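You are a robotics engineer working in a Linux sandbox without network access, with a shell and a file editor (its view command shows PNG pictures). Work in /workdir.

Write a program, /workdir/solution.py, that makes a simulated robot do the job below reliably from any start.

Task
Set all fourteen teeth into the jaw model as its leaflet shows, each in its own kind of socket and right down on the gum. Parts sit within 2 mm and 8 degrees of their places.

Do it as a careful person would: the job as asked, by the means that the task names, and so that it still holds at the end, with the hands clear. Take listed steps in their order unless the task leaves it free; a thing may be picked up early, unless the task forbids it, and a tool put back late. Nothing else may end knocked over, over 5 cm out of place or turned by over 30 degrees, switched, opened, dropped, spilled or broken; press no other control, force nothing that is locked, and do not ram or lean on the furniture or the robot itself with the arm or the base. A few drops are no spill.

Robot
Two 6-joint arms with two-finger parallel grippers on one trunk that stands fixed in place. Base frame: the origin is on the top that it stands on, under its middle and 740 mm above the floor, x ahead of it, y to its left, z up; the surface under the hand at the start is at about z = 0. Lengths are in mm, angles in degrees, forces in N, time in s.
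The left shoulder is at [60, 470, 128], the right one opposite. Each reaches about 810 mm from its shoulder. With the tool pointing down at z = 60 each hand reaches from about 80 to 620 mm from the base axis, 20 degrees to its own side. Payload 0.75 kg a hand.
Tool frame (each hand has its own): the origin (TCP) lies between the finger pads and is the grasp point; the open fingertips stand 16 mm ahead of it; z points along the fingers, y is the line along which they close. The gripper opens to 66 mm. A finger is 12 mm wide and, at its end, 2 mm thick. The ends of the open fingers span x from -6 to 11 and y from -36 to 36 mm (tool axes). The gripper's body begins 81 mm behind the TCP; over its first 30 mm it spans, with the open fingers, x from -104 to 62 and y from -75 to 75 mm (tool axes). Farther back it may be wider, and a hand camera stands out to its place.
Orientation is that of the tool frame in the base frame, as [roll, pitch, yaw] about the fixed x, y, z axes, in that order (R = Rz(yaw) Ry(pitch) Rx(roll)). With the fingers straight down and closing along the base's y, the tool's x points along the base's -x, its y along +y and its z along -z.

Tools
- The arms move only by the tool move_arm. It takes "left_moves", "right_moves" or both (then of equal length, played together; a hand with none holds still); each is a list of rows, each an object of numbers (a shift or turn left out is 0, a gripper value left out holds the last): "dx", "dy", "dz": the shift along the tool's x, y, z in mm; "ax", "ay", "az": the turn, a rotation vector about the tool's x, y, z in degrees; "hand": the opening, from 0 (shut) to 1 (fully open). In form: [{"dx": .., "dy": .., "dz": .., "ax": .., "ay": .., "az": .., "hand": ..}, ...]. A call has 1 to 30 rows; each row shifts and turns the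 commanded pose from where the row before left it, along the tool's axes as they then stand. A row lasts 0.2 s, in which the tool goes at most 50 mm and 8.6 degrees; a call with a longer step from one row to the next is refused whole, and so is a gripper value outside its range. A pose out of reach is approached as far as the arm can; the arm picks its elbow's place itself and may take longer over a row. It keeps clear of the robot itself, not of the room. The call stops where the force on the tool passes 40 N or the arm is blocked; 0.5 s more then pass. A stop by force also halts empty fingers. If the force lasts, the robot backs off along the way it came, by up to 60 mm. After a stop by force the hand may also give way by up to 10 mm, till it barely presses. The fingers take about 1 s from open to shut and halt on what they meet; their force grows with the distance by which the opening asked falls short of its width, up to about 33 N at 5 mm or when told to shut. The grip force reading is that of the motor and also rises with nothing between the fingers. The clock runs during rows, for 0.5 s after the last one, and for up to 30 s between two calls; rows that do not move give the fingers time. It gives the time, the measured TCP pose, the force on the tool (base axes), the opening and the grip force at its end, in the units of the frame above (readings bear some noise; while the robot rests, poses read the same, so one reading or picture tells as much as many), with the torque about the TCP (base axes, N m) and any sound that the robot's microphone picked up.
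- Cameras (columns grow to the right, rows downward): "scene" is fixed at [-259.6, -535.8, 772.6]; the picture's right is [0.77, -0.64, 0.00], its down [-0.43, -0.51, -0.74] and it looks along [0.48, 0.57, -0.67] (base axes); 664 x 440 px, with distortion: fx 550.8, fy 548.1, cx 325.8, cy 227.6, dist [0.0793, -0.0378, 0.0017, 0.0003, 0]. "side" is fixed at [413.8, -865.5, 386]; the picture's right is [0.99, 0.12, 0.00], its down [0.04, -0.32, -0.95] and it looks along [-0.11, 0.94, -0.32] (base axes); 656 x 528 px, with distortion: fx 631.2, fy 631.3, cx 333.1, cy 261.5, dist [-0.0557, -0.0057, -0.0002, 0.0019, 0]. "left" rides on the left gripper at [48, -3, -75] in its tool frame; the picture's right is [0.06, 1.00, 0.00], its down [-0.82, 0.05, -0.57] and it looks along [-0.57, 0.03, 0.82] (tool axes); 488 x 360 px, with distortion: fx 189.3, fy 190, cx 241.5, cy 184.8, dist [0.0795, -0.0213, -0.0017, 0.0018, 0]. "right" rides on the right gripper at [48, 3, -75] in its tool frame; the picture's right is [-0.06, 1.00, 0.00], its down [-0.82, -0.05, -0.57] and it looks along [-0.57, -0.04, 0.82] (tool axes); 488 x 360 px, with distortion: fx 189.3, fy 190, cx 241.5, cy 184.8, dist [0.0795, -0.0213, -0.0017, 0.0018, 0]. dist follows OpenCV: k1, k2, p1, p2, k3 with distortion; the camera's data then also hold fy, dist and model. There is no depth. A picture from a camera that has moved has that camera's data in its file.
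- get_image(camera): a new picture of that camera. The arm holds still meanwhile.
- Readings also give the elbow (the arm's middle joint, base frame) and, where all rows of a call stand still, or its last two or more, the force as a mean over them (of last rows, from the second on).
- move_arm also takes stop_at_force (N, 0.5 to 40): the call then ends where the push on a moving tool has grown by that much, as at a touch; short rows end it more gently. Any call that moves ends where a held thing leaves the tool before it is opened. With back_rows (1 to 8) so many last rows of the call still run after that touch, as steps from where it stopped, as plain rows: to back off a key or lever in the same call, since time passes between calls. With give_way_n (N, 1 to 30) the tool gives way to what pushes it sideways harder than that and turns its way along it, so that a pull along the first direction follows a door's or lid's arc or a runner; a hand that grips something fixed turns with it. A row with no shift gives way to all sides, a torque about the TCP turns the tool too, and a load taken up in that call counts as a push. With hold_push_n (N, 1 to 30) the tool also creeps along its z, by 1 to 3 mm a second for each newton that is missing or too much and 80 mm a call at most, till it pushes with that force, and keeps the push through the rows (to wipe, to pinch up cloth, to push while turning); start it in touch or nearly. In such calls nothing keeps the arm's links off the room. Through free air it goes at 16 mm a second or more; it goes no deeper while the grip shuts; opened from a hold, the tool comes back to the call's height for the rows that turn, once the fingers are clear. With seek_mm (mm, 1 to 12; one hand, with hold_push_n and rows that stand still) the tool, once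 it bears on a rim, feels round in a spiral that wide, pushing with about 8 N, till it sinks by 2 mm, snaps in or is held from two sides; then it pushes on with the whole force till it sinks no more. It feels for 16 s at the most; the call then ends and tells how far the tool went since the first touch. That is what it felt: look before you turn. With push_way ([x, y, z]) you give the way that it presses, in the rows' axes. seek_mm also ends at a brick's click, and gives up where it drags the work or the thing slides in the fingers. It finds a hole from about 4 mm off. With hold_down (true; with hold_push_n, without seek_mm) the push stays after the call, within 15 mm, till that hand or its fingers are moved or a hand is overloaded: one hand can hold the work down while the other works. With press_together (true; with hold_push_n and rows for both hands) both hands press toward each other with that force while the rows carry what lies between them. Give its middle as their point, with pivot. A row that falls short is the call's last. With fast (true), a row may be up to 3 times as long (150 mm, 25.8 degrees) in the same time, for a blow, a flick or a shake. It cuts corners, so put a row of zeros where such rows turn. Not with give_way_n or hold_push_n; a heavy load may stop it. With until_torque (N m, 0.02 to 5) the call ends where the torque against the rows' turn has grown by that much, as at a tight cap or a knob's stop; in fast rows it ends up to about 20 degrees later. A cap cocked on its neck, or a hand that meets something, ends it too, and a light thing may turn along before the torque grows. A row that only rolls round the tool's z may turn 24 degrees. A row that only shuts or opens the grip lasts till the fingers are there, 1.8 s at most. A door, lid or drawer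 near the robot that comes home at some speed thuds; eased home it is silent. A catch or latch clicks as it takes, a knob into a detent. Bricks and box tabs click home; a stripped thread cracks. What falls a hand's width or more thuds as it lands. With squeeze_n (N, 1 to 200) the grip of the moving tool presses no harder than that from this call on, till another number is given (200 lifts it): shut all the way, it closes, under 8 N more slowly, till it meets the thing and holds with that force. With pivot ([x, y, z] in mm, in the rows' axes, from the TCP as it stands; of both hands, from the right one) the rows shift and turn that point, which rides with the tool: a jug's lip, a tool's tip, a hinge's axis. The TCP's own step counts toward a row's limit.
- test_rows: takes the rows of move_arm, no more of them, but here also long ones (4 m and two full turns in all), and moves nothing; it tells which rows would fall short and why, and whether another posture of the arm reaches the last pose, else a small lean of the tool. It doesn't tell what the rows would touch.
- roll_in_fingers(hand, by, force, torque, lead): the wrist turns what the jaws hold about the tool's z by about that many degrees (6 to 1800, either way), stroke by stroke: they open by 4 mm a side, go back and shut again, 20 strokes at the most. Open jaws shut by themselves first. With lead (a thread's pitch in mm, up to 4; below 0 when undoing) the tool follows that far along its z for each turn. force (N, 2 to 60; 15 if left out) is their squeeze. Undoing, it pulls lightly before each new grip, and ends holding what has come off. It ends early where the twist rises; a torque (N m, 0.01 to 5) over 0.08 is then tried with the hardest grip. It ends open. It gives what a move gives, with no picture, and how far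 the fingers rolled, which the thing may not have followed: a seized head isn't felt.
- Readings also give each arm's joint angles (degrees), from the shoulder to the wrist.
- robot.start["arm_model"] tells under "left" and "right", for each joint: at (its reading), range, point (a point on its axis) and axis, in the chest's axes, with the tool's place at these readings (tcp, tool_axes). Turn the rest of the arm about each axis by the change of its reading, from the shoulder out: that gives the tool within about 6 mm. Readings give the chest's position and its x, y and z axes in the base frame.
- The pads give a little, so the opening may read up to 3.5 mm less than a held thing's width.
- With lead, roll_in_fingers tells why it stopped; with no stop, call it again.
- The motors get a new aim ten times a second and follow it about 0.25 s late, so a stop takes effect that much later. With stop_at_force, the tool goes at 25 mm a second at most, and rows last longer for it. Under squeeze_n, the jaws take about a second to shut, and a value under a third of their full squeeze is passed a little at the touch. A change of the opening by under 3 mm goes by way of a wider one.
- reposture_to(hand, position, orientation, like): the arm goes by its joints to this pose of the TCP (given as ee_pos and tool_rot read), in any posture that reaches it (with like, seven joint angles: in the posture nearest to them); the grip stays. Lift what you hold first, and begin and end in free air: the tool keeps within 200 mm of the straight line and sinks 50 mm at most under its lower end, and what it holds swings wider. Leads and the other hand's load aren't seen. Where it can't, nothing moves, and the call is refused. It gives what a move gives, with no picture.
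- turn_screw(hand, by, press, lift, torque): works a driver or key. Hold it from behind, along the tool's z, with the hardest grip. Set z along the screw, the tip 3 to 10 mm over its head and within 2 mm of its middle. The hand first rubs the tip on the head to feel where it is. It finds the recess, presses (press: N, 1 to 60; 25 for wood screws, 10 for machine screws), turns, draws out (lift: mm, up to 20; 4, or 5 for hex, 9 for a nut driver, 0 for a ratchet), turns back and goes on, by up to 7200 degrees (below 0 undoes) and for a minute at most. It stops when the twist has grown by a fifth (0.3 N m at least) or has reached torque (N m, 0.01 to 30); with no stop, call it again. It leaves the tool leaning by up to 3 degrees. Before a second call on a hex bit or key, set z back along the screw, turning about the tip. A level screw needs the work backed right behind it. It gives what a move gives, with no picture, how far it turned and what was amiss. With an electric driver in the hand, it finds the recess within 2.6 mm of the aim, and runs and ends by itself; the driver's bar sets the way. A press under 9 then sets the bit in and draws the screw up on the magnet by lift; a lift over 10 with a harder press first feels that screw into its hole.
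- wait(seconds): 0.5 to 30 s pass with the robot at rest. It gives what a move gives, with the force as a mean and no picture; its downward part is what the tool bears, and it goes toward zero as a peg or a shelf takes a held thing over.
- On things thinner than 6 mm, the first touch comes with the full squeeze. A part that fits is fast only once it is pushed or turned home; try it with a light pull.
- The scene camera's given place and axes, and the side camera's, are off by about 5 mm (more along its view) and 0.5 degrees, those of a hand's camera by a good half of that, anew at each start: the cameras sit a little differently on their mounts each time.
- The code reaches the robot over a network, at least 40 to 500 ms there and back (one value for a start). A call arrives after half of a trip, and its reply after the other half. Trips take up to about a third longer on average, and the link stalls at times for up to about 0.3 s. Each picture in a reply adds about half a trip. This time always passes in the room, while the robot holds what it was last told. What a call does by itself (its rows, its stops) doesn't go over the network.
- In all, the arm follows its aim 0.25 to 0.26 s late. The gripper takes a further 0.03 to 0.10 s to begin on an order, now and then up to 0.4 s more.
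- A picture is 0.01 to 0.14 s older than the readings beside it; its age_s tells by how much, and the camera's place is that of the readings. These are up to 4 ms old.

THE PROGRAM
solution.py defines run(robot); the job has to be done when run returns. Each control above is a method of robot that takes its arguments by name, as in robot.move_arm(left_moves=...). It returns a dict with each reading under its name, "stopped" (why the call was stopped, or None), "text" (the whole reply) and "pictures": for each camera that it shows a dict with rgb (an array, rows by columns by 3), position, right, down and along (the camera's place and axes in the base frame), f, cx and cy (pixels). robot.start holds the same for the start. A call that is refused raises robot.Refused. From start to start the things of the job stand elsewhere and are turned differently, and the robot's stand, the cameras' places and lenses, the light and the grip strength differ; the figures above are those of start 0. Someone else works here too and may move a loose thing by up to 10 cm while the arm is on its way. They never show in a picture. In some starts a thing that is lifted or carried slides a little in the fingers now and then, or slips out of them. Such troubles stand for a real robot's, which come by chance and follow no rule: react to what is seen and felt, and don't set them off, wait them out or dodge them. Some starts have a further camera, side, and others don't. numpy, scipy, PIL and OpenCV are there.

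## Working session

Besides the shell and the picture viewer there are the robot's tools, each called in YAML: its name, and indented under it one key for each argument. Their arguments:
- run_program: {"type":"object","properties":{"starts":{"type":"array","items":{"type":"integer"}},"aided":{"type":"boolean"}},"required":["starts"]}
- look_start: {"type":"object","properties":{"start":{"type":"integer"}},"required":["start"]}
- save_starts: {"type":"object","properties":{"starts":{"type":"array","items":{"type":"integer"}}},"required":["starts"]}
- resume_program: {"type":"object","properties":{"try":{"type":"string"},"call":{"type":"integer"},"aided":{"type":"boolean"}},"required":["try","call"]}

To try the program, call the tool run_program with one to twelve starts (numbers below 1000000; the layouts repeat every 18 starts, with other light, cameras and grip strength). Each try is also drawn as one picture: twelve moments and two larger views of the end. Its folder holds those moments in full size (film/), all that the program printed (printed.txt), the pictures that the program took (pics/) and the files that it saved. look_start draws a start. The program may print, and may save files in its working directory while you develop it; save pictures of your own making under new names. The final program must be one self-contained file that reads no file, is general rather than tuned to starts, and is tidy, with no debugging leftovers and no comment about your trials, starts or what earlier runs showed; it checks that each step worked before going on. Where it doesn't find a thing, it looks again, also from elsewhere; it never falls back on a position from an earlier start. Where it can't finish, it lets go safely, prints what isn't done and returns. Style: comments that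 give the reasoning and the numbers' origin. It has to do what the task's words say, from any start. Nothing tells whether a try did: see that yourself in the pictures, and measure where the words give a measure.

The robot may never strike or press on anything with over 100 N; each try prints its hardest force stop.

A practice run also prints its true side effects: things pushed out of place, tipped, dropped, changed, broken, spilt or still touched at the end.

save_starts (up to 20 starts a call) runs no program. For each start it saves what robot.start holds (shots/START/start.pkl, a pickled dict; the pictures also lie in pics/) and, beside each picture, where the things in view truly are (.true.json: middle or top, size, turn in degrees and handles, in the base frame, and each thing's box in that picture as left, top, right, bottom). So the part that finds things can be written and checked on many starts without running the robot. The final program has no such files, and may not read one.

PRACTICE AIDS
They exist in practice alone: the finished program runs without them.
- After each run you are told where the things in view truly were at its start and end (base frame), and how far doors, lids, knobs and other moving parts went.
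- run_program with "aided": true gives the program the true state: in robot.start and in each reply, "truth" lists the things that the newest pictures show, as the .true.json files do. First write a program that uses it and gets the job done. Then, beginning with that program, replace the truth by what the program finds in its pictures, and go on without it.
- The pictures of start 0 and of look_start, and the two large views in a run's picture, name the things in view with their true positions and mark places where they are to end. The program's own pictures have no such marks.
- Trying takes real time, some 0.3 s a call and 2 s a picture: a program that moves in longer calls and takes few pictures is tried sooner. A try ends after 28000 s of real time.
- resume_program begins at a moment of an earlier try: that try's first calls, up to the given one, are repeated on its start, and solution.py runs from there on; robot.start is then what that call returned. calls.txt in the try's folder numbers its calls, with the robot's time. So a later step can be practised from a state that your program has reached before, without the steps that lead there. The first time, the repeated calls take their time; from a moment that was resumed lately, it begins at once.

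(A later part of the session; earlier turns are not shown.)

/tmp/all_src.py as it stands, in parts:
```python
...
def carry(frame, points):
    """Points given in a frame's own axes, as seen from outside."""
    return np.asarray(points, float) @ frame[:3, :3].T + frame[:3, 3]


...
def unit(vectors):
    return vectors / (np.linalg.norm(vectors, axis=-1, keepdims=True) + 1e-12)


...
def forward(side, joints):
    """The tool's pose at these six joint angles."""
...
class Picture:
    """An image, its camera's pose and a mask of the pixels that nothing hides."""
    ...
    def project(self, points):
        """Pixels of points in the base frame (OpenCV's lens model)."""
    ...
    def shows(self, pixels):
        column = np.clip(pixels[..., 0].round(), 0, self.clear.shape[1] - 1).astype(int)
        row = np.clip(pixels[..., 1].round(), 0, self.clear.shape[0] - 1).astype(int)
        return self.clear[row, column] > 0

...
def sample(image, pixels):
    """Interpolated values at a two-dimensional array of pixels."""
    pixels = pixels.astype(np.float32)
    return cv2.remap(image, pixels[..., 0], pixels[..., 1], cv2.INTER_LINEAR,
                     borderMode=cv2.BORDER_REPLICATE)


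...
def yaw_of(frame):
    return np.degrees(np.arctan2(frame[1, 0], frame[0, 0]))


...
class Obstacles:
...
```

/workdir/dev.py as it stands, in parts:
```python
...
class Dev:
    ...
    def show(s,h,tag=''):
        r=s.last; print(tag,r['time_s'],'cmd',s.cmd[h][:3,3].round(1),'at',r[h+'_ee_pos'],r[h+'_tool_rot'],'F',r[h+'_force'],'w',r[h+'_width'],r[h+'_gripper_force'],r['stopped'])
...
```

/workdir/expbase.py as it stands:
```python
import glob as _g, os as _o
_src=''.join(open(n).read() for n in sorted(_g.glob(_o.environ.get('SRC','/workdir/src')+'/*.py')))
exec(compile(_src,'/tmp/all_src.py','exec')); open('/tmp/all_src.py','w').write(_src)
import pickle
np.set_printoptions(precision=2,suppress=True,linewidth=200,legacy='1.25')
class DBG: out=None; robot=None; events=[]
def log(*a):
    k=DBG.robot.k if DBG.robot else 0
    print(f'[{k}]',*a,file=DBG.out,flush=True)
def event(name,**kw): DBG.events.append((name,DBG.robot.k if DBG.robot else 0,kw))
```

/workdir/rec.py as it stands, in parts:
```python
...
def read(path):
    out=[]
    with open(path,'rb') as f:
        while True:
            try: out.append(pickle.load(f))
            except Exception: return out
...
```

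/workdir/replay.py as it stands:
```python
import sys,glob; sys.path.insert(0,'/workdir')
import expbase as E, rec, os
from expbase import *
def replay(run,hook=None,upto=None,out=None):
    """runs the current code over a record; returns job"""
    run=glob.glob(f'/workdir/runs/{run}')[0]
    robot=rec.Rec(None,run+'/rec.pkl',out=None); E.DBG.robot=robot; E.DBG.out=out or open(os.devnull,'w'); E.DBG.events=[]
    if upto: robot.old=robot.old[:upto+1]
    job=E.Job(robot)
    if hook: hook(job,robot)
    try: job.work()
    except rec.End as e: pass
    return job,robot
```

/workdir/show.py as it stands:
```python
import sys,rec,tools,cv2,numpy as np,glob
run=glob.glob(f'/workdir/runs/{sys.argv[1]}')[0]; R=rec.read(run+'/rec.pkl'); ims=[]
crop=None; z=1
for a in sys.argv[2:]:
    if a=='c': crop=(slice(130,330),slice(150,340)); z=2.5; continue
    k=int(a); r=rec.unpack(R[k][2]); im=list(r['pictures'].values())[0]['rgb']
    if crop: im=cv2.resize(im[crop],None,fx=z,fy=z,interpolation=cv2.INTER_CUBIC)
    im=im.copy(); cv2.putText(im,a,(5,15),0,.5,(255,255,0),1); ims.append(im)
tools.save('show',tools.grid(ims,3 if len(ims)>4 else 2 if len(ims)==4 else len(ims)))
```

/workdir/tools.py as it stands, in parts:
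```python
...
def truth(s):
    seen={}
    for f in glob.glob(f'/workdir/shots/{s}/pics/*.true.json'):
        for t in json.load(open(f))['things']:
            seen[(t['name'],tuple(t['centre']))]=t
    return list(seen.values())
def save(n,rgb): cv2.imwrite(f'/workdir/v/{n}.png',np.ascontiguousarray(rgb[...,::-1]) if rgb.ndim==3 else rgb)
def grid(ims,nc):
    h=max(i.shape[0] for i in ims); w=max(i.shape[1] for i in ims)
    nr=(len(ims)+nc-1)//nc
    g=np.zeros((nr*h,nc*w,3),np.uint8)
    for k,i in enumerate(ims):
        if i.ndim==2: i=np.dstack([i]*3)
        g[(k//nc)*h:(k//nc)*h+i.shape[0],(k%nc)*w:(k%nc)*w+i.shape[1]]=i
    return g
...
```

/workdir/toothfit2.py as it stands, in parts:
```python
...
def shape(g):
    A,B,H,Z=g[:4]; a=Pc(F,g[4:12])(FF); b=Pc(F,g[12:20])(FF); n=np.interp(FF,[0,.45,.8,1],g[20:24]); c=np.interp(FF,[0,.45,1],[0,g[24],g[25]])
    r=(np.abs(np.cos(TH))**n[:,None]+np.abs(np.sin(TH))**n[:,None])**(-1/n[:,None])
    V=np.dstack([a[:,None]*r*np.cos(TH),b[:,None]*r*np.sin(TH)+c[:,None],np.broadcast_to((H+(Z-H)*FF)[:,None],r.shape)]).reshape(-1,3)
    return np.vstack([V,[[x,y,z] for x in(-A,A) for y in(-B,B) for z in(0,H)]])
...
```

run_program:
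  starts: [0,1,3,7,9,10]
  aided: true

```text
start 0: the program ran to its end; ended at 860 s after 472 calls; force stops 0; side effects: none; picture: runs/014_start0/film.png
truly, at the start (base frame, mm): jaw model base middle [352.0, -56.0, 19.0], turned -2.0 degrees; incisor tooth middle [275.0, -385.0, 23.0], turned -174.0 degrees; incisor tooth middle [183.0, -78.0, 23.0], turned 70.0 degrees; canine tooth middle [131.0, 108.0, 25.0], turned -34.0 degrees; premolar tooth middle [88.0, 68.0, 21.0], turned 91.0 degrees; premolar tooth middle [454.0, 171.0, 21.0], turned -8.0 degrees; molar tooth middle [117.0, 251.0, 21.0], turned 151.0 degrees; molar tooth middle [306.0, 72.0, 21.0], turned 98.0 degrees; incisor tooth middle [166.0, -168.0, 23.0], turned -110.0 degrees; incisor tooth middle [207.0, 311.0, 23.0], turned 108.0 degrees; canine tooth middle [437.0, 70.0, 25.0], turned 80.0 degrees; premolar tooth middle [376.0, -322.0, 21.0], turned -95.0 degrees; premolar tooth middle [476.0, 218.0, 21.0], turned -44.0 degrees; molar tooth middle [108.0, 17.0, 21.0], turned -162.0 degrees; molar tooth middle [418.0, 261.0, 21.0], turned -162.0 degrees; tooth rack middle [310.0, 160.0, 11.0], turned -90.0 degrees
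truly, at the end (base frame, mm): jaw model base middle [353.0, -55.0, 19.0], turned -2.0 degrees; incisor tooth middle [359.0, -119.0, 42.0], turned -172.0 degrees; incisor tooth middle [325.0, -112.0, 42.0], turned -32.0 degrees; canine tooth middle [310.0, -99.0, 44.0], turned -47.0 degrees; premolar tooth middle [416.0, -66.0, 40.0], turned -115.0 degrees; premolar tooth middle [289.0, -62.0, 40.0], turned -70.0 degrees; molar tooth middle [282.0, -36.0, 40.0], turned -79.0 degrees; molar tooth middle [430.0, -10.0, 40.0], turned 86.0 degrees; incisor tooth middle [341.0, -118.0, 42.0], turned 168.0 degrees; incisor tooth middle [376.0, -113.0, 42.0], turned -152.0 degrees; canine tooth middle [392.0, -102.0, 44.0], turned 44.0 degrees; premolar tooth middle [405.0, -85.0, 40.0], turned -124.0 degrees; premolar tooth middle [298.0, -82.0, 40.0], turned -60.0 degrees; molar tooth middle [425.0, -41.0, 40.0], turned 75.0 degrees; molar tooth middle [278.0, -5.0, 40.0], turned 91.0 degrees; cooling fan middle [245.0, -455.0, 30.0], turned 0.0 degrees
calls 472 cpu 41 misses 0 troubles 2
Trying again: the incisor at [186.   1.  24.] is gone.
Trying again: the incisor at [185.   1.  24.] is gone.

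start 1: the program ran to its end; ended at 715 s after 337 calls; force stops 0; side effects: none; picture: runs/014_start1/film.png
truly, at the start (base frame, mm): jaw model base middle [298.0, 34.0, 19.0], turned -91.0 degrees; incisor tooth middle [176.0, -162.0, 23.0], turned 24.0 degrees; incisor tooth middle [123.0, -13.0, 23.0], turned -75.0 degrees; canine tooth middle [444.0, -38.0, 25.0], turned -20.0 degrees; premolar tooth middle [430.0, 21.0, 21.0], turned 148.0 degrees; premolar tooth middle [162.0, 87.0, 21.0], turned -146.0 degrees; molar tooth middle [431.0, 84.0, 21.0], turned 111.0 degrees; molar tooth middle [454.0, 169.0, 21.0], turned 126.0 degrees; incisor tooth middle [473.0, -169.0, 23.0], turned -31.0 degrees; incisor tooth middle [182.0, 264.0, 7.0], turned 165.0 degrees; canine tooth middle [443.0, -87.0, 25.0], turned 94.0 degrees; premolar tooth middle [142.0, -57.0, 21.0], turned 50.0 degrees; premolar tooth middle [455.0, 267.0, 21.0], turned 35.0 degrees; molar tooth middle [381.0, -310.0, 21.0], turned -121.0 degrees; molar tooth middle [117.0, 291.0, 21.0], turned -177.0 degrees; tooth rack middle [310.0, -190.0, 11.0], turned -90.0 degrees
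truly, at the end (base frame, mm): jaw model base middle [298.0, 34.0, 19.0], turned -91.0 degrees; incisor tooth middle [176.0, -162.0, 23.0], turned 24.0 degrees; incisor tooth middle [123.0, -13.0, 23.0], turned -75.0 degrees; canine tooth middle [252.0, -6.0, 44.0], turned -47.0 degrees; premolar tooth middle [287.0, -29.0, 40.0], turned 156.0 degrees; premolar tooth middle [291.0, 97.0, 40.0], turned 21.0 degrees; molar tooth middle [344.0, -43.0, 40.0], turned 177.0 degrees; molar tooth middle [317.0, 105.0, 40.0], turned -169.0 degrees; incisor tooth middle [473.0, -169.0, 23.0], turned -31.0 degrees; incisor tooth middle [244.0, 292.0, 7.0], turned 17.0 degrees; canine tooth middle [254.0, 76.0, 44.0], turned -137.0 degrees; premolar tooth middle [271.0, 88.0, 40.0], turned -150.0 degrees; premolar tooth middle [268.0, -19.0, 40.0], turned -33.0 degrees; molar tooth middle [313.0, -38.0, 40.0], turned 166.0 degrees; molar tooth middle [348.0, 108.0, 40.0], turned 1.0 degrees; cooling fan middle [245.0, -405.0, 30.0], turned 0.0 degrees
calls 337 cpu 32 misses 1 troubles 39
Trying again: the left arm finds no way there.
Trying again: the left arm finds no way there.
Trying again: the left arm finds no way there.
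Trying again: the left arm finds no way there.
Trying again: the left arm finds no way there.
Trying again: the left arm finds no way there.

start 3: the program ran to its end; ended at 745 s after 442 calls; force stops 0; side effects: none; picture: runs/014_start3/film.png
truly, at the start (base frame, mm): jaw model base middle [303.0, 10.0, 19.0], turned -90.0 degrees; incisor tooth middle [120.0, -175.0, 23.0], turned 158.0 degrees; incisor tooth middle [446.0, 14.0, 23.0], turned 20.0 degrees; canine tooth middle [255.0, -296.0, 25.0], turned -125.0 degrees; premolar tooth middle [441.0, 205.0, 21.0], turned 153.0 degrees; premolar tooth middle [107.0, 80.0, 21.0], turned -138.0 degrees; molar tooth middle [128.0, -72.0, 21.0], turned -75.0 degrees; molar tooth middle [232.0, 127.0, 13.0], turned -164.0 degrees; incisor tooth middle [446.0, -188.0, 23.0], turned -177.0 degrees; incisor tooth middle [427.0, 102.0, 23.0], turned 115.0 degrees; canine tooth middle [442.0, -50.0, 25.0], turned -126.0 degrees; premolar tooth middle [197.0, -275.0, 21.0], turned 108.0 degrees; premolar tooth middle [314.0, 357.0, 21.0], turned 137.0 degrees; molar tooth middle [311.0, -303.0, 21.0], turned 99.0 degrees; molar tooth middle [122.0, 333.0, 21.0], turned 174.0 degrees; tooth rack middle [310.0, -190.0, 11.0], turned -90.0 degrees
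truly, at the end (base frame, mm): jaw model base middle [303.0, 10.0, 19.0], turned -90.0 degrees; incisor tooth middle [246.0, 35.0, 42.0], turned 60.0 degrees; incisor tooth middle [246.0, -15.0, 42.0], turned -60.0 degrees; canine tooth middle [258.0, -31.0, 44.0], turned -45.0 degrees; premolar tooth middle [294.0, 73.0, 40.0], turned -158.0 degrees; premolar tooth middle [294.0, -54.0, 40.0], turned 158.0 degrees; molar tooth middle [351.0, 86.0, 40.0], turned 3.0 degrees; molar tooth middle [320.0, 82.0, 40.0], turned 12.0 degrees; incisor tooth middle [240.0, 1.0, 42.0], turned 101.0 degrees; incisor tooth middle [240.0, 19.0, 42.0], turned -101.0 degrees; canine tooth middle [258.0, 51.0, 44.0], turned -136.0 degrees; premolar tooth middle [275.0, -43.0, 40.0], turned -32.0 degrees; premolar tooth middle [275.0, 63.0, 40.0], turned -148.0 degrees; molar tooth middle [320.0, -62.0, 40.0], turned -13.0 degrees; molar tooth middle [351.0, -65.0, 40.0], turned -3.0 degrees; cooling fan middle [245.0, -405.0, 30.0], turned 0.0 degrees
calls 442 cpu 33 misses 1 troubles 1
Trying again: the left arm stopped: out of reach.

start 7: the program ran to its end; ended at 474 s after 250 calls; force stops 0; side effects: none; picture: runs/014_start7/film.png
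truly, at the start (base frame, mm): jaw model base middle [303.0, 110.0, 19.0], turned -90.0 degrees; incisor tooth middle [478.0, 27.0, 23.0], turned -78.0 degrees; incisor tooth middle [136.0, -74.0, 23.0], turned -161.0 degrees; canine tooth middle [107.0, -17.0, 25.0], turned -46.0 degrees; premolar tooth middle [89.0, 227.0, 21.0], turned -51.0 degrees; premolar tooth middle [286.0, 407.0, 21.0], turned -123.0 degrees; molar tooth middle [415.0, 247.0, 21.0], turned 137.0 degrees; molar tooth middle [141.0, 205.0, 21.0], turned 62.0 degrees; incisor tooth middle [464.0, -124.0, 23.0], turned -114.0 degrees; incisor tooth middle [448.0, 173.0, 23.0], turned 49.0 degrees; canine tooth middle [445.0, -67.0, 25.0], turned 63.0 degrees; premolar tooth middle [256.0, -241.0, 21.0], turned -117.0 degrees; premolar tooth middle [462.0, 105.0, 21.0], turned -133.0 degrees; molar tooth middle [467.0, -22.0, 21.0], turned 108.0 degrees; molar tooth middle [148.0, 58.0, 21.0], turned -53.0 degrees; tooth rack middle [310.0, -90.0, 11.0], turned -90.0 degrees
truly, at the end (base frame, mm): jaw model base middle [303.0, 110.0, 19.0], turned -90.0 degrees; incisor tooth middle [478.0, 27.0, 23.0], turned -78.0 degrees; incisor tooth middle [136.0, -74.0, 23.0], turned -161.0 degrees; canine tooth middle [107.0, -17.0, 25.0], turned -46.0 degrees; premolar tooth middle [89.0, 227.0, 21.0], turned -51.0 degrees; premolar tooth middle [286.0, 407.0, 21.0], turned -123.0 degrees; molar tooth middle [320.0, 38.0, 40.0], turned -13.0 degrees; molar tooth middle [320.0, 182.0, 40.0], turned -167.0 degrees; incisor tooth middle [464.0, -124.0, 23.0], turned -114.0 degrees; incisor tooth middle [448.0, 173.0, 23.0], turned 49.0 degrees; canine tooth middle [445.0, -67.0, 25.0], turned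 63.0 degrees; premolar tooth middle [294.0, 47.0, 40.0], turned -21.0 degrees; premolar tooth middle [470.0, 138.0, 9.0], turned -95.0 degrees; molar tooth middle [352.0, 34.0, 40.0], turned 178.0 degrees; molar tooth middle [351.0, 186.0, 40.0], turned 3.0 degrees; lamp bar middle [225.0, -435.0, 5.0], turned -88.0 degrees
calls 250 cpu 24 misses 2 troubles 97
Trying again: the fingers came down [-0.  7.  1.] mm off the premolar.
Trying again: there is no room for the premolar.
Trying again: there is no room for the premolar.
Trying again: there is no room for the premolar.
Trying again: there is no room for the premolar.
Trying again: there is no room for the premolar.

start 9: the program ran to its end; ended at 853 s after 410 calls; force stops 0; side effects: none; picture: runs/014_start9/film.png
truly, at the start (base frame, mm): jaw model base middle [303.0, 22.0, 19.0], turned -90.0 degrees; incisor tooth middle [172.0, 19.0, 23.0], turned -64.0 degrees; incisor tooth middle [462.0, -275.0, 23.0], turned 54.0 degrees; canine tooth middle [265.0, -328.0, 25.0], turned -108.0 degrees; premolar tooth middle [148.0, 147.0, 21.0], turned 115.0 degrees; premolar tooth middle [441.0, -43.0, 21.0], turned -120.0 degrees; molar tooth middle [433.0, 78.0, 21.0], turned -152.0 degrees; molar tooth middle [151.0, -35.0, 21.0], turned -164.0 degrees; incisor tooth middle [274.0, -283.0, 23.0], turned 64.0 degrees; incisor tooth middle [458.0, 198.0, 23.0], turned -76.0 degrees; canine tooth middle [442.0, 9.0, 25.0], turned 147.0 degrees; premolar tooth middle [109.0, -187.0, 21.0], turned 98.0 degrees; premolar tooth middle [276.0, 324.0, 21.0], turned 77.0 degrees; molar tooth middle [445.0, -123.0, 21.0], turned 163.0 degrees; molar tooth middle [178.0, 333.0, 21.0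], turned 115.0 degrees; tooth rack middle [310.0, -190.0, 11.0], turned -90.0 degrees
truly, at the end (base frame, mm): jaw model base middle [303.0, 22.0, 19.0], turned -90.0 degrees; incisor tooth middle [240.0, 31.0, 42.0], turned 79.0 degrees; incisor tooth middle [246.0, 47.0, 42.0], turned 60.0 degrees; canine tooth middle [258.0, -19.0, 44.0], turned 135.0 degrees; premolar tooth middle [275.0, 76.0, 40.0], turned 32.0 degrees; premolar tooth middle [294.0, 85.0, 40.0], turned -158.0 degrees; molar tooth middle [351.0, -54.0, 40.0], turned 177.0 degrees; molar tooth middle [320.0, 93.0, 40.0], turned 13.0 degrees; incisor tooth middle [239.0, 13.0, 42.0], turned -79.0 degrees; incisor tooth middle [246.0, -4.0, 42.0], turned 120.0 degrees; canine tooth middle [258.0, 63.0, 44.0], turned -136.0 degrees; premolar tooth middle [294.0, -42.0, 40.0], turned -21.0 degrees; premolar tooth middle [275.0, -32.0, 40.0], turned -32.0 degrees; molar tooth middle [319.0, -50.0, 40.0], turned -13.0 degrees; molar tooth middle [351.0, 97.0, 40.0], turned -178.0 degrees; cooling fan middle [245.0, -405.0, 30.0], turned 0.0 degrees
calls 410 cpu 27 misses 0 troubles 0

start 10: the program ran to its end; ended at 792 s after 454 calls; force stops 0; side effects: none; picture: runs/014_start10/film.png
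truly, at the start (base frame, mm): jaw model base middle [305.0, 17.0, 19.0], turned -96.0 degrees; incisor tooth middle [460.0, -40.0, 7.0], turned 99.0 degrees; incisor tooth middle [166.0, -247.0, 23.0], turned -73.0 degrees; canine tooth middle [268.0, -285.0, 25.0], turned -8.0 degrees; premolar tooth middle [282.0, 339.0, 21.0], turned -34.0 degrees; premolar tooth middle [442.0, 345.0, 21.0], turned 71.0 degrees; molar tooth middle [452.0, 218.0, 21.0], turned 113.0 degrees; molar tooth middle [336.0, 341.0, 21.0], turned 44.0 degrees; incisor tooth middle [164.0, 107.0, 23.0], turned -124.0 degrees; incisor tooth middle [447.0, 268.0, 23.0], turned 74.0 degrees; canine tooth middle [123.0, -22.0, 25.0], turned 47.0 degrees; premolar tooth middle [102.0, -200.0, 21.0], turned 44.0 degrees; premolar tooth middle [467.0, 148.0, 21.0], turned 41.0 degrees; molar tooth middle [451.0, -94.0, 13.0], turned -159.0 degrees; molar tooth middle [463.0, 41.0, 21.0], turned 12.0 degrees; tooth rack middle [310.0, 210.0, 11.0], turned -90.0 degrees
truly, at the end (base frame, mm): jaw model base middle [305.0, 17.0, 19.0], turned -96.0 degrees; incisor tooth middle [162.0, -160.0, 7.0], turned -104.0 degrees; incisor tooth middle [241.0, 14.0, 42.0], turned 95.0 degrees; canine tooth middle [256.0, -20.0, 44.0], turned 130.0 degrees; premolar tooth middle [282.0, 73.0, 40.0], turned 26.0 degrees; premolar tooth middle [272.0, -34.0, 40.0], turned -37.0 degrees; molar tooth middle [361.0, 87.0, 40.0], turned -3.0 degrees; molar tooth middle [329.0, 86.0, 40.0], turned -172.0 degrees; incisor tooth middle [243.0, 31.0, 42.0], turned -107.0 degrees; incisor tooth middle [251.0, 47.0, 42.0], turned 55.0 degrees; canine tooth middle [264.0, 61.0, 44.0], turned -140.0 degrees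; premolar tooth middle [290.0, -46.0, 40.0], turned 152.0 degrees; premolar tooth middle [303.0, 81.0, 40.0], turned 16.0 degrees; molar tooth middle [346.0, -63.0, 40.0], turned 172.0 degrees; molar tooth middle [315.0, -56.0, 40.0], turned -18.0 degrees; cooling fan middle [245.0, -405.0, 30.0], turned 0.0 degrees
calls 454 cpu 53 misses 1 troubles 34
Trying again: no grip fits the molar at [444. -88.  14.].
Trying again: the incisor seems to have shifted in the fingers.
Trying again: the place for the tooth is taken.
Trying again: the place for the tooth is taken.
Trying again: the place for the tooth is taken.
Trying again: the place for the tooth is taken.
```

```bash
cd /workdir; cat > around.sh <<'EOF'
#!/bin/bash
# around.sh run pattern before after
grep -m${5:-1} -B$3 -A$4 -E "$2" /workdir/runs/$1/log.txt | sed -E 's/array\(//g; s/  +/ /g' | cut -c1-170
EOF
chmod +x around.sh; ./around.sh 014_start0 PRINT 6 30; echo; ./around.sh 014_start1 PRINT 12 1; echo;  ./around.sh 014_start3 PRINT 4 3; echo; ./around.sh 014_start7 PRINT 5 12
```

```text
[344] deliver 1 1.6 None [185. 0. 0.]
[346] inhand 0.86 [ 0.66 -0.27 0.6 0.01 -0.75 1.8 ]
[348] put down [ 1.39 1.32 -0.53 0.31 -0.19 -0.13] [ 0.3 -2.3 8.3]
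[350] == incisor [186.31 1.18 24.47] t 653.5
[353] examine left [186.31 1.18 24.47] None others 1
[355] examine left [186.31 1.18 24.47] None others 1
[355] PRINT Trying again: the incisor at [186. 1. 24.] is gone.
[359] == incisor [ 268.71 -386.2 25.07] t 663.5
[363] examine right [ 268.71 -386.2 25.07] ([ 271.29, -386.23, 24.16]), 0.96, 'tilt', 0) others 1
[363] plan 0 0.0 right lean 0
[367] hover 0.99 63 [-1.56 -0.5 1.23] [0.09 0.03 0.89]
[369] grip [0.35 1.7 0.54] 15.1 17.0
[371] inhand 0.86 [ 0.61 -0.51 -0.84 -0.91 -0.06 0.18]
[371] deliver 0 0.1 0 [ 8.84 -65.02 37. ]
[373] inhand 0.85 [ 0.1 0.28 -0.81 0.79 -0.29 0.02]
[373] jaw 0.92 146 [-0.24 -0.55 0.06 -0.02 0.59 -0.26] [0.1 0.08 0.35]
[375] inhand 0.85 [ 0.08 0.28 -1.42 0.82 0.6 0.36]
[375] jaw 0.9 108 [ 0.2 0.18 0.21 0.36 -0.28 -0.05] [0.11 0.07 0.4 ]
[376] rehearse [ 0.86 -0.52 4.01 0.07 -0.06 -0.19]
[377] rehearse [ 0.27 0.14 6.11 -0.14 -0.07 -0.19]
[378] push [ 1.14 -0.15 -6.47 -0.14 -0.07 -0.21] [-0.3 -1.2 3.1]
[379] home [ 1.44 -0.05 -18.67 -0.14 -0.18 -0.12] [0.8 0.5 7.7]
[382] == incisor [ 162.23 -170.2 23.89] t 703.6
[385] examine right [ 162.23 -170.2 23.89] ([ 164.97, -170.63, 24.51]), 0.97, 'tilt', 0) others 1
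[385] plan 0 1.0 right lean 0
[389] hover 0.99 64 [-1.91 0.79 1. ] [0.38 0.18 1.19]
[391] grip [0.31 0.19 0.95] 15.1 17.0
[393] inhand 0.72 [ 1.02 -0.13 -1.99 -0.06 0.79 -0.88] alt 0.72 [ 1.66 -0.08 -0.95 -0.01 -2.29 -2.19]
[393] deliver 0 0.4 1 [ -8.84 -65.02 37. ]
[395] inhand 0.79 [-0.06 -0.08 -0.06 -0.11 -0.01 -0.55] alt 0.78 [-0.03 -0.06 -0.21 -0.04 0.19 -0.35]
[395] jaw 0.92 139 [-0.14 -0.34 0.31 0.06 0.45 0.14] [0.15 0.08 0.39]
[397] inhand 0.74 [ 0.12 -0.12 -0.84 -0.16 0.49 -1.23] alt 0.73 [ 0.2 -0.13 -1.07 -0.14 0.63 -1.33]
[397] jaw 0.87 71 [ 0.09 -0.08 0.2 0.01 -0.41 -0.1 ] [0.18 0.09 0.45]
[398] rehearse [ 0.43 0.04 6.48 0.1 0.09 -0.01]
[399] push [ 1.37 -0.03 -5.67 -0.31 0.04 -0.54] [ 1.6 -1.1 2.1]
[400] home [ 1.41 0.47 -19.25 -0.31 0.04 -0.55] [1. 0.5 6.4]
[403] == incisor [184.63 1.45 24.24] t 739.0

[305] push [ 1.2 -0.21 -3.82 -0.02 -0.34 0.22] [-1.7 -6.3 2.1]
[306] push2 [ 0.34 0.73 -8.21 -0.03 -0.34 0.33] [0.6 0.8 3.4]
[307] home [ -0.04 0.87 -15.37 0.16 -0.45 0.72] [ 0. -1.9 4.2]
[308] home2 [ -0.23 0.69 -18.85 0.16 -0.54 0.73] [-1.7 -5.3 6.9]
[311] == incisor [178.71 260.67 5.3 ] t 646.8
[315] examine left [178.71 260.67 5.3 ] ([176.8 , 262.45, 5.76]), 0.9, 'tilt', 86) others 1
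[317] examine left [178.71 260.67 5.3 ] ([176.83, 262.39, 5.92]), 0.92, 'tilt', 85) others 1
[317] plan 1 8.7 left lean 40
[321] hover 0.8 71 [ 0.04 -3.34 -1.21] [-1.27 -0.87 1.81]
[323] grip [1.17 0.44 0.99] 15.6 17.0
[325] inhand 0.82 [-4.28 0.89 2.81 2. 7.04 0.24]
[325] deliver 1 5.4 None [110. 60. 0.]
[325] PRINT Trying again: the left arm finds no way there.
[325] deliver 1 5.4 None [110. 60. 0.]

[32] scene jaw moved [0. 0. 0. 0. 0. 0.]
[32] leaflet [497. 33.] 0.0
[57] survey 12 leaflet [491. 36.] 0.0 [('m', 313, -299, 0.97), ('m', 129, -73, 0.96), ('m', 123, 336, 0.96), ('m', 233, 122, 0.84), ('p', 199, -274, 0.96), ('p', 443, 203
[57] == molar [122.75 335.55 23.7 ] t 82.8
[59] PRINT Trying again: the left arm stopped: out of reach.
[59] == molar [ 312.68 -299.2 22.8 ] t 93.7
[62] examine right [ 312.68 -299.2 22.8 ] ([ 315.66, -300.03, 24.35]), 0.97, 'tilt', 0) others 2
[62] plan 0 0.0 right lean 0

[213] home [ -0.57 -0.21 -16.51 0.02 0.94 -0.26] [-0.1 4.4 9.6]
[216] == premolar [ 95.74 226.52 25.23] t 401.5
[219] examine left [ 95.74 226.52 25.23] ([ 93.23, 224.52, 24.95]), 0.92, 'tilt', 0) others 1
[219] plan 0 0.0 left lean 0
[223] hover 0.92 75 [ 2.87 -0.31 0.44] [ 0.52 -0.45 1.28]
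[224] PRINT Trying again: the fingers came down [-0. 7. 1.] mm off the premolar.
[225] == premolar [468.46 108.22 33.68] t 426.0
[228] examine left [468.46 108.22 33.68] ([470.12, 107.43, 29.18]), 0.82, 'tilt', 112) others 2
[230] examine left [468.46 108.22 33.68] ([471.52, 106.09, 28.6 ]), 0.84, 'tilt', 96) others 3
[230] plan 2 17.6 left lean 24
[234] hover 0.71 80 [0.81 0.53 0.17] [15. 20.2 3.44]
[236] grip [-1.36 1.16 -2.94] 18.2 20.2
[238] inhand 0.65 [ 0.5 3.87 -1.31 7.93 -0.27 1.32] alt 0.72 [-0.07 13.05 -0.56 26.18 -0.54 3.69]
[238] PRINT Trying again: there is no room for the premolar.
[238] PRINT Trying again: there is no room for the premolar.
[238] PRINT Trying again: there is no room for the premolar.
[238] PRINT Trying again: there is no room for the premolar.
[238] PRINT Trying again: there is no room for the premolar.
```

```bash
cd /workdir; ./around.sh 014_start10 PRINT 4 12;  ./around.sh 014_start10 "seems to have" 12 14; grep -E "leaflet" runs/014_start10/log.txt | cut -c1-100;  grep PRINT runs/014_start10/log.txt | cut -d' ' -f2- | uniq -c
```

```text
[102] examine right [443.55 -89.01 17.68] ([443.74, -88.91, 15.27]), 0.88, 'tilt', 67) others 1
[104] examine right [443.55 -89.01 17.68] ([442.38, -89.49, 18.57]), 0.86, 'tilt', 70) others 2
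[106] examine right [443.55 -89.01 17.68] ([ 438.73, -102.2 , 25.86]), 0.78, 'tilt', 46) others 1
[108] examine right [443.55 -89.01 17.68] ([444.23, -88.05, 14.49]), 0.85, 'tilt', 69) others 2
[108] PRINT Trying again: no grip fits the molar at [444. -88. 14.].
[108] == molar [459.01 42.61 24.29] t 164.2
[112] examine left [459.01 42.61 24.29] ([460.03, 38.11, 24.48]), 0.95, 'tilt', 0) others 2
[112] plan 0 3.1 left lean 15
[116] hover 0.98 103 [-1.47 2.08 2.59] [ 0.14 -0.2 0.55]
[118] grip [-0.34 0.44 -1.09] 26.9 29.4
[120] inhand 0.85 [ 0.51 0.08 -0.05 0.63 -2.38 0.38]
[120] deliver 0 2.3 10 [71.61 15.11 37. ]
[122] inhand 0.86 [-1.14 0.09 -0.01 0.29 2.76 -0.75]
[122] jaw 0.95 111 [-0.21 -0.44 0.11 0.2 -0.76 -0.15] [0.09 0.07 0.32]
[124] inhand 0.89 [-2.03 0.47 -0.32 1.11 4.42 -1.4 ]
[124] jaw 0.95 111 [ 0.49 0.4 -0.23 0.04 0.21 0.01] [0.1 0.06 0.2 ]
[125] rehearse [ 1.51 0.99 7.9 -0.19 0. 0.13]
[391] push [ 1.8 0.16 -8.35 0.58 -0.64 -0.18] [-2.5 4.7 1.6]
[392] home [ 1.19 -0.02 -17.45 0.47 -0.45 -0.26] [-4.4 6.4 7.9]
[395] == incisor [452.17 -39.01 10.7 ] t 661.5
[399] examine right [452.17 -39.01 10.7 ] ([450.74, -39.22, 10.94]), 0.83, 'tilt', 72) others 1
[401] examine right [452.17 -39.01 10.7 ] ([455.6 , -36.43, 4.85]), 0.91, 'tilt', 85) others 1
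[403] examine right [452.17 -39.01 10.7 ] ([451.69, -38.9 , 10.58]), 0.84, 'tilt', 71) others 1
[403] plan 1 10.7 left lean 42
[408] hover 0.68 50 [ 4.24 -1.64 -0.85] [ 4.05 0.39 -7.57]
[410] grip [0.5 0.92 0.74] 15.4 16.3
[412] inhand 0.6 [ 2.26 -0.04 -0.03 3.55 -3.94 -0.95] alt 0.63 [ 1.11 -9.19 -4.41 -10.93 -1.73 1.23]
[412] deliver 1 5.7 None [125. 0. 0.]
[414] inhand 0.54 [ 0.32 0.11 0.83 1.51 -0.58 0.48] alt 0.61 [ -2.51 -21.53 1.14 -31.59 3.41 0.44]
[414] PRINT Trying again: the incisor seems to have shifted in the fingers.
[416] inhand 0.59 [ 0.95 -0.76 1.22 -1.44 -1.54 -0.34] alt 0.66 [ -0.55 -11.14 -2.91 -18.03 1.06 2.3 ]
[416] deliver 1 3.1 None [155. -45. 0.]
[418] inhand 0.61 [-0.5 0.76 -1.4 2.6 0.45 1.07] alt 0.61 [ 0.42 1.23 -6.46 0.72 -0.91 -0.71]
[418] PRINT Trying again: the place for the tooth is taken.
[419] deliver 1 3.1 None [155. 60. 0.]
[421] inhand 0.61 [-0.39 0.83 -0.97 2.6 0.35 0.69] alt 0.61 [-3.91 -5.02 0.84 -3.37 5.26 -0.47]
[421] PRINT Trying again: the place for the tooth is taken.
[421] deliver 1 6.0 None [455. 60. 0.]
[423] inhand 0.56 [ 0.01 1.3 -0.61 4.01 -0.19 -0.32] alt 0.68 [-2.69 -8.97 -1.75 -9.07 3.22 -0.08]
[423] PRINT Trying again: the place for the tooth is taken.
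[423] deliver 1 2.9 None [ 200. -105. 0.]
[425] inhand 0.52 [-0.2 1.47 -0.5 4.26 0.22 -0.02] alt 0.61 [-4.78 -2.02 -1.63 0.77 6.39 -0.58]
[425] PRINT Trying again: the place for the tooth is taken.
[425] deliver 1 2.9 None [ 110. -120. 0.]
[32] leaflet [509.  99.] 2.0
[57] survey 12 leaflet [509.  96.] 2.0 [('m', 449, 219, 0.96), ('m', 459, 43, 0.96), ('m', 332, 340,
      1 PRINT Trying again: no grip fits the molar at [444. -88.  14.].
      1 PRINT Trying again: the incisor seems to have shifted in the fingers.
     10 PRINT Trying again: the place for the tooth is taken.
      1 PRINT Trying again: the incisor seems to have shifted in the fingers.
      1 PRINT Trying again: the place for the tooth is taken.
     20 PRINT Trying again: the left arm finds no way there.
```

```bash
cd /workdir; python show.py 014_start0 353 355 && cp v/show.png v/a.png; python show.py 014_start7 228 230 234 && cp v/show.png v/b.png; python show.py 014_start10 399 401 408 && cp v/show.png v/c.png; python - <<'EOF'
import cv2,numpy as np
ims=[cv2.imread(f'/workdir/v/{n}.png') for n in 'abc']
W=max(i.shape[1] for i in ims)
cv2.imwrite('/workdir/v/show.png',np.vstack([np.pad(i,((0,0),(0,W-i.shape[1]),(0,0))) for i in ims]))
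EOF
```

```text
(no output)
```

View /workdir/v/show.png

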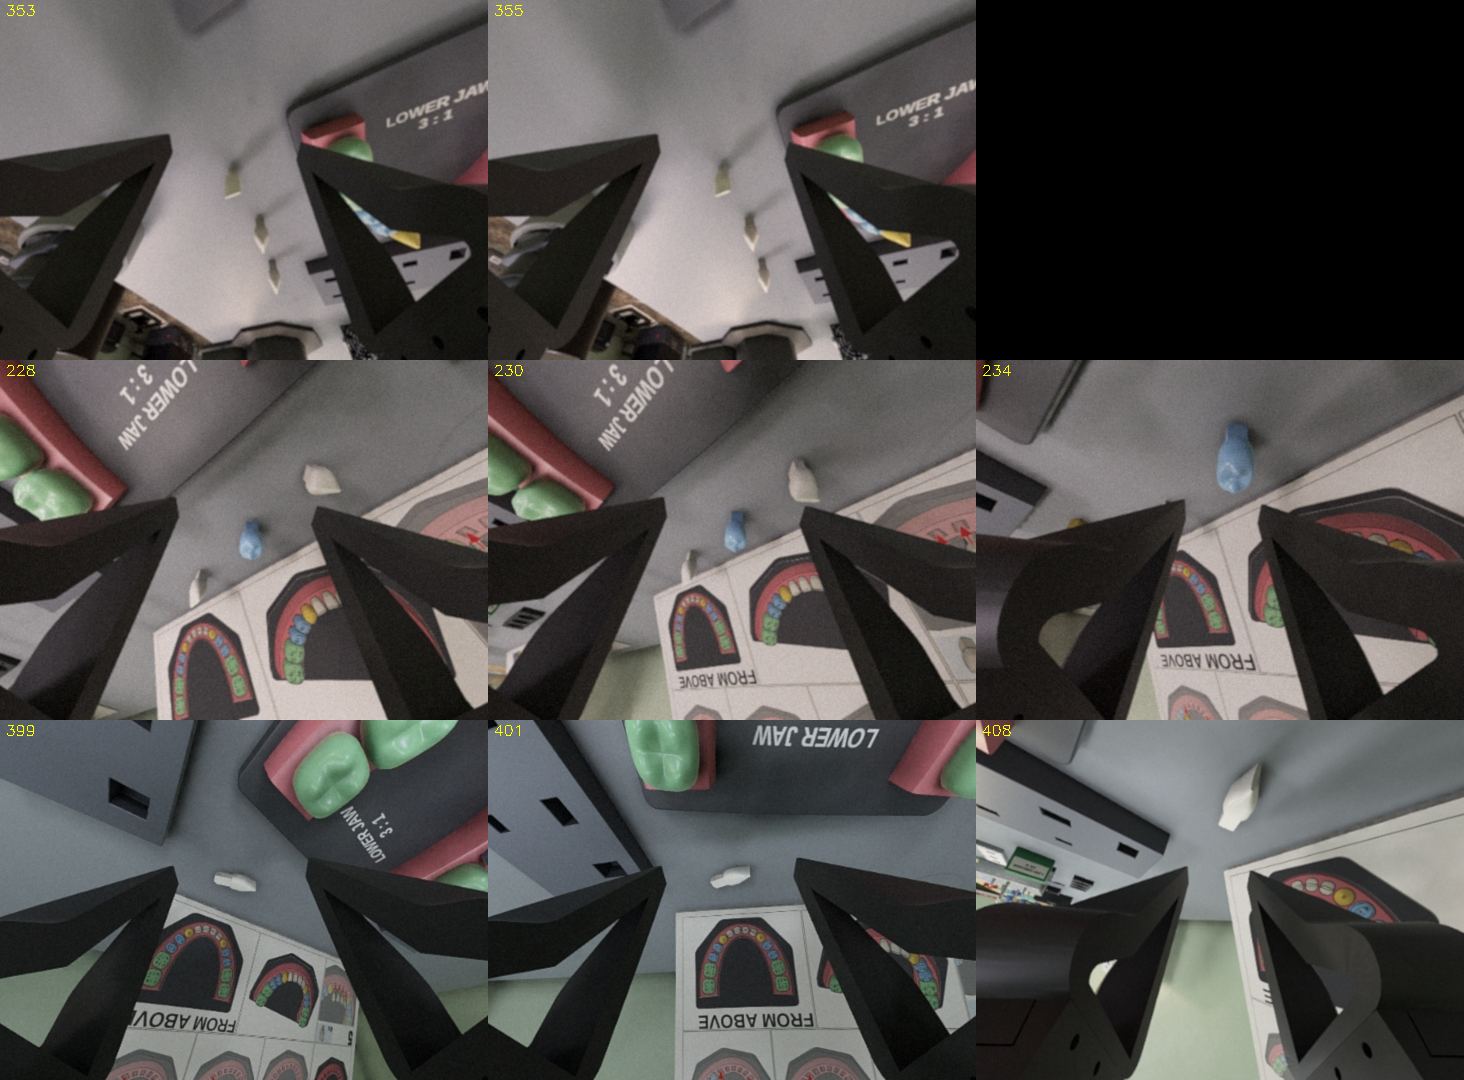

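```bash
cd /workdir; python - <<'EOF'
import glob,rec,tools
seen=set()
for s in range(18):
    for t in tools.truth(s):
        if t['name'].endswith('tooth') and t['tilt']: print(s,t['name'],t['centre'],t['tilt'],t['foot_top_z'],t['size'])
for f in sorted(glob.glob('runs/01[134]*/rec.pkl')):
    try: R=rec.read(f)
    except Exception: continue
    for r in R:
        if isinstance(r,tuple) and len(r)==3 and isinstance(r[2],dict):
            for t in r[2].get('truth',[]):
                k=(f[5:-8],t['name'],t['tilt'],t['centre'][2])
                if t['name'].endswith('tooth') and t['tilt']>20 and t['centre'][2]<20 and k not in seen: seen.add(k); print(k,t['foot_top_z'])
EOF
cat > t8.py <<'EOF'
from replay import *
import sys
for r in sorted(glob.glob('/workdir/runs/01[34]*')):
    job,robot=replay(r.split('/')[-1],None,59)
    T=[t for t in robot.start['truth'] if 'rack' in t['name']]
    print(r[-11:],[(*q[:2,3].round(),round(yaw_of(q))) for q in job.room.racks],[(*t['centre'][:2],t['yaw']) for t in T])
EOF
python t8.py
```

```text
1 incisor tooth [182.0, 264.0, 7.0] 85 [-3.0, 17.0] [16.0, 17.0, 45.0]
2 incisor tooth [221.0, -211.0, 8.0] 91 [-1.0, 17.0] [16.0, 17.0, 45.0]
3 molar tooth [232.0, 127.0, 13.0] 71 [-7.0, 33.0] [30.0, 29.0, 41.0]
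7 molar tooth [415.0, 247.0, 21.0] 9 [-1.0, 44.0] [30.0, 29.0, 41.0]
10 incisor tooth [460.0, -40.0, 7.0] 85 [-3.0, 17.0] [16.0, 17.0, 45.0]
10 molar tooth [451.0, -94.0, 13.0] 71 [-7.0, 33.0] [30.0, 29.0, 41.0]
12 incisor tooth [230.0, -112.0, 8.0] 91 [-1.0, 17.0] [16.0, 17.0, 45.0]
16 incisor tooth [356.0, 338.0, 7.0] 85 [-3.0, 17.0] [16.0, 17.0, 45.0]
('014_start1', 'incisor tooth', 85, 7.0) [-3.0, 17.0]
('014_start10', 'incisor tooth', 85, 7.0) [-3.0, 17.0]
('014_start10', 'molar tooth', 71, 13.0) [-7.0, 33.0]
('014_start3', 'molar tooth', 71, 13.0) [-7.0, 33.0]
('014_start3', 'molar tooth', 90, 14.0) [-1.0, 29.0]
('014_start7', 'premolar tooth', 78, 9.0) [-5.0, 23.0]
/013_start4 [(312.0, -189.0, 0), (306.0, 216.0, 0)] [(310.0, -190.0, -90.0)]
/013_start5 [(306.0, -192.0, 0), (312.0, 207.0, 0)] []
/014_start0 [(306.0, -243.0, 0), (309.0, 159.0, 0)] [(310.0, 160.0, -90.0)]
/014_start1 [(306.0, -192.0, 0), (306.0, 210.0, 0)] [(310.0, -190.0, -90.0)]
014_start10 [(303.0, 210.0, 0), (357.0, -180.0, 9)] [(310.0, 210.0, -90.0)]
Trying again: the left arm stopped: out of reach.
/014_start3 [(312.0, -189.0, 3), (312.0, 210.0, 0)] [(310.0, -190.0, -90.0)]
/014_start7 [(315.0, -90.0, 0), (456.0, 153.0, 90)] [(310.0, -90.0, -90.0)]
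/014_start9 [(309.0, -195.0, 0), (309.0, 210.0, 0)] [(310.0, -190.0, -90.0)]
```

```bash
cd /workdir; cat > t9.py <<'EOF'
from replay import *
import tools
sets=[]
for r in sorted(glob.glob('/workdir/runs/01[34]*')):
    got=[]
    old=E.find_racks
    def fr(p,j): got.append((copy.deepcopy(p),j)); return old(p,j)
    E.find_racks=fr
    job,robot=replay(r.split('/')[-1],None,58); E.find_racks=old
    sets.append((r.split('/')[-1],[p.__dict__ for p in got[0][0]],got[0][1],job.room.leaflet,robot.start['truth']))
pickle.dump(sets,open('surveys.pkl','wb'))
out=[]
for name,ps,j,_,_ in sets[2:8]:
    s=.62; X,Y=np.meshgrid(np.arange(60,560,1/s),np.arange(420,-420,-1/s)); acc=0; W=1e-6
    for d in ps:
        p=Picture.__new__(Picture); p.__dict__.update(d)
        P=np.dstack([X,Y,X*0+22]); uv=p.project(P); w=(p.shows(uv)*unit(p.camera[:3,3]-P)[...,2]**12)[...,None]
        acc=acc+w*sample(p.rgb,uv); W=W+w
    out.append((acc/W*1.2).clip(0,255).astype(np.uint8))
tools.save('show',tools.grid(out,3))
EOF
python t9.py
```

```text
(no output)
```

View /workdir/v/show.png

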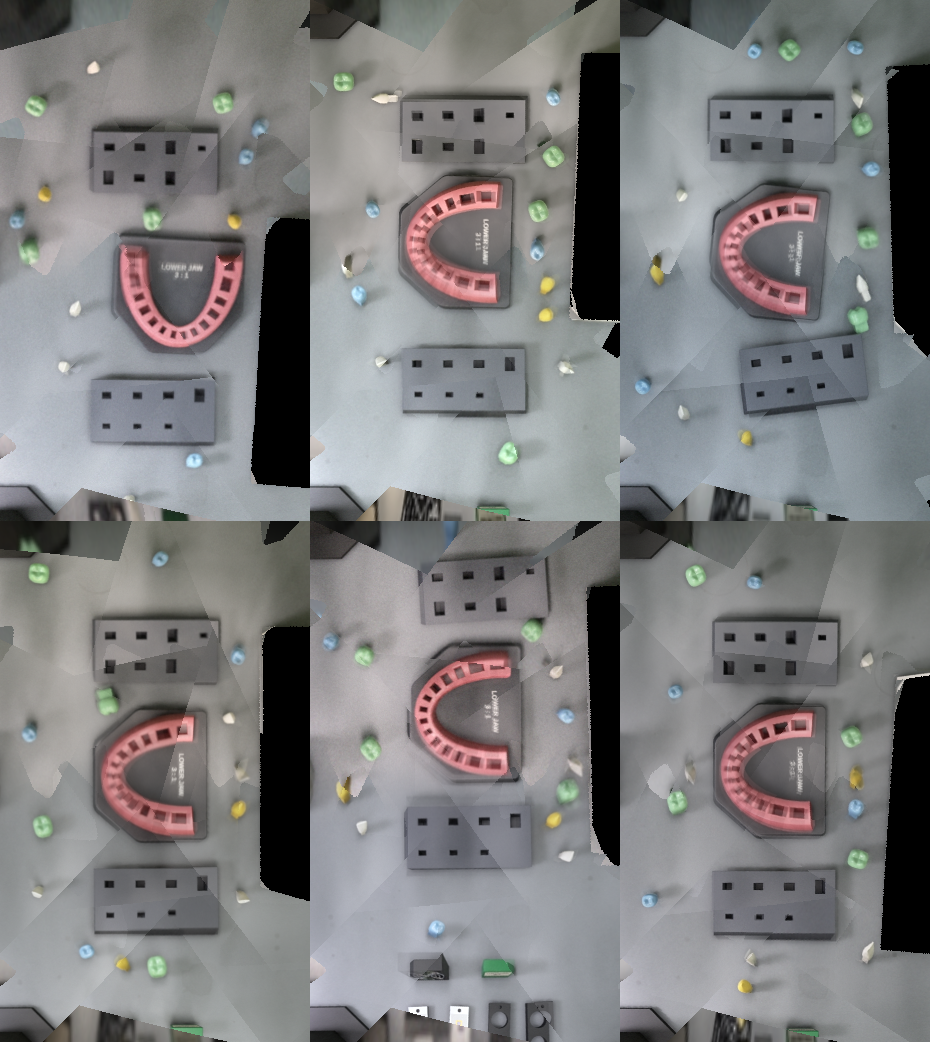

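```bash
cd /workdir; cat > t10.py <<'EOF'
from replay import *
cases=[]
old=E.Obstacles.route
def route(s,side,a,b,op,c):
    r=old(s,side,a,b,op,c)
    if r is None and not any(np.allclose(x[3],b) for x in cases): cases.append((s,side,a,b,op,c))
    return r
E.Obstacles.route=route
for r in('014_start1','014_start10'): replay(r)
for s,side,a,b,op,c in cases:
    print(side,a.round(),b.round(),'gap',round(s.gap(side,a,op),1),round(s.gap(side,b,op),1),'low',[round(carry(forward(side,q),c)[:,2].min()) for q in np.linspace(a,b,8)],[round(s.gap(side,q,op)) for q in np.linspace(a,b,8)])
pickle.dump([(s.__dict__,*r) for s,*r in cases],open('routes.pkl','wb'))
R=rec.read('runs/014_start3/rec.pkl')
for k in(58,59): print(R[k][0],{a:len(b) for a,b in R[k][1].items() if 'moves' in a},R[k][2]['text'][:900] if k==59 else R[k][2]['left_joint angles'])
R=rec.read('runs/014_start7/rec.pkl')
for k in(221,222,224): print(k,R[k][2]['left_joint angles'],R[k][2]['left_ee_pos'],R[k][2]['left_force'])
print([ [round(v,1) for v in r.values()] for r in R[224][1]['left_moves']])
print([t for t in R[223][2]['truth'] if t['centre'][0]<130 and t['centre'][1]>150],[t for t in R[228][2]['truth'] if t['centre'][0]<130 and t['centre'][1]>150])
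EOF
python t10.py | grep -v "^Trying"
```

```text
left [-96. -17. 142.  44.  69.  62.] [-59.  15. 109. -56.  72. 116.] gap 3.7 30.0 low [91, 71, 51, 40, 37, 45, 60, 84] [4, 28, 30, 30, 30, 30, 30, 30]
left [-96. -17. 142.  44.  69.  62.] [-55.   6. 106.  -8.  55.  29.] gap 2.6 30.0 low [93, 88, 81, 75, 73, 73, 77, 84] [3, 20, 30, 30, 30, 30, 30, 30]
left [-96. -17. 142.  44.  69.  62.] [-49.  11.  99. -13.  61.  56.] gap 2.6 30.0 low [93, 88, 82, 77, 74, 74, 77, 84] [3, 24, 30, 30, 30, 30, 30, 30]
left [-84.  50.  35.   6.  72. 156.] [-93. -13. 129.  27.  64.  75.] gap 27.1 25.5 low [81, 94, 105, 111, 113, 109, 99, 84] [27, 6, -16, -26, -1, 3, 30, 26]
move_arm {'right_moves': 14} [3.0, -37.7, 0.0, 128.6, 5.1, 89.0, 1.4]
move_arm {'left_moves': 8} time_s: 93.7
left_ee_pos: [101.2, 398.4, 131.2]
left_tool_rot: [-158.9, 15.7, 144.2]
left_force: [12.1, 0.6, 4.3]
left_torque: [0.27, -0.16, 0.04]
left_width: 66.1
left_gripper_force: 0.1
left_joint angles: [-21.0, -67.5, 0.0, 155.0, 24.6, 101.6, -56.7]
left_elbow: [-176.9, 378.9, 297.8]
left hand out of reach, approached as far as the arm can: row 8 (row 8: the arm would meet the robot's body; short by 22.0 mm and 8.0 degrees)
right_ee_pos: [225.1, -453.7, 198.8]
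right_tool_rot: [178.4, -0.8, 179.9]
right_force: [3.3, 0.8, 2.0]
right_torque: [0.09, 0.18, 0.03]
right_width: 66.1
right_gripper_force: 0.1
right_joint angles: [3.7, -36.8, 0.0, 127.8, 1.7, 89.6, 3.8]
right_elbow: [-72.0, -478.1, 404.0]
left joints allow a turn about the tool's z of: [0.0, 0.0]
chest position: [-0.1, -0.1, 127.9]
chest axes: [[1.0, 0.0, 0.0], [0.0, 1.0, 0.0], [0.0, 0.0, 1.0]]
221 [84.8, -16.7, 0.0, 132.5, -5.6, 65.3, 36.2] [99.1, 234.7, 103.0] [0.0, -3.8, -0.5]
222 [84.7, -13.9, 0.0, 135.9, -5.8, 59.1, 35.8] [98.9, 235.8, 75.8] [0.1, -1.3, 2.8]
224 [84.3, -7.4, 0.0, 138.4, -6.2, 50.5, 37.2] [101.0, 230.9, 37.2] [-0.1, -1.3, 3.8]
[[0.9, 2.3, -5.7, 0.5, -1.2, -0.3], [-9.5, -4.7, 9.6, -1.3, 0.7, -1.7], [4.8, 2.2, 3.5, -0.3, 0.8, 0.3], [-0.1, -1.4, 7.9, 0.2, 0.0, 0.2], [0.1, -1.2, 7.8, 0.2, 0.0, 0.2], [0.2, -0.9, 6.2, 0.2, 0.0, 0.2], [0.3, -0.7, 5.5, 0.2, 0.0, 0.1], [0.3, -0.4, 3.7, 0.1, 0.0, 0.1]]
[{'name': 'premolar tooth', 'centre': [89.0, 227.0, 21.0], 'size': [20.0, 23.0, 42.0], 'yaw': -51.0, 'tilt': 0, 'foot_top_z': [0.0, 42.0]}] [{'name': 'premolar tooth', 'centre': [89.0, 227.0, 21.0], 'size': [20.0, 23.0, 42.0], 'yaw': -51.0, 'tilt': 0, 'foot_top_z': [0.0, 42.0]}]
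```

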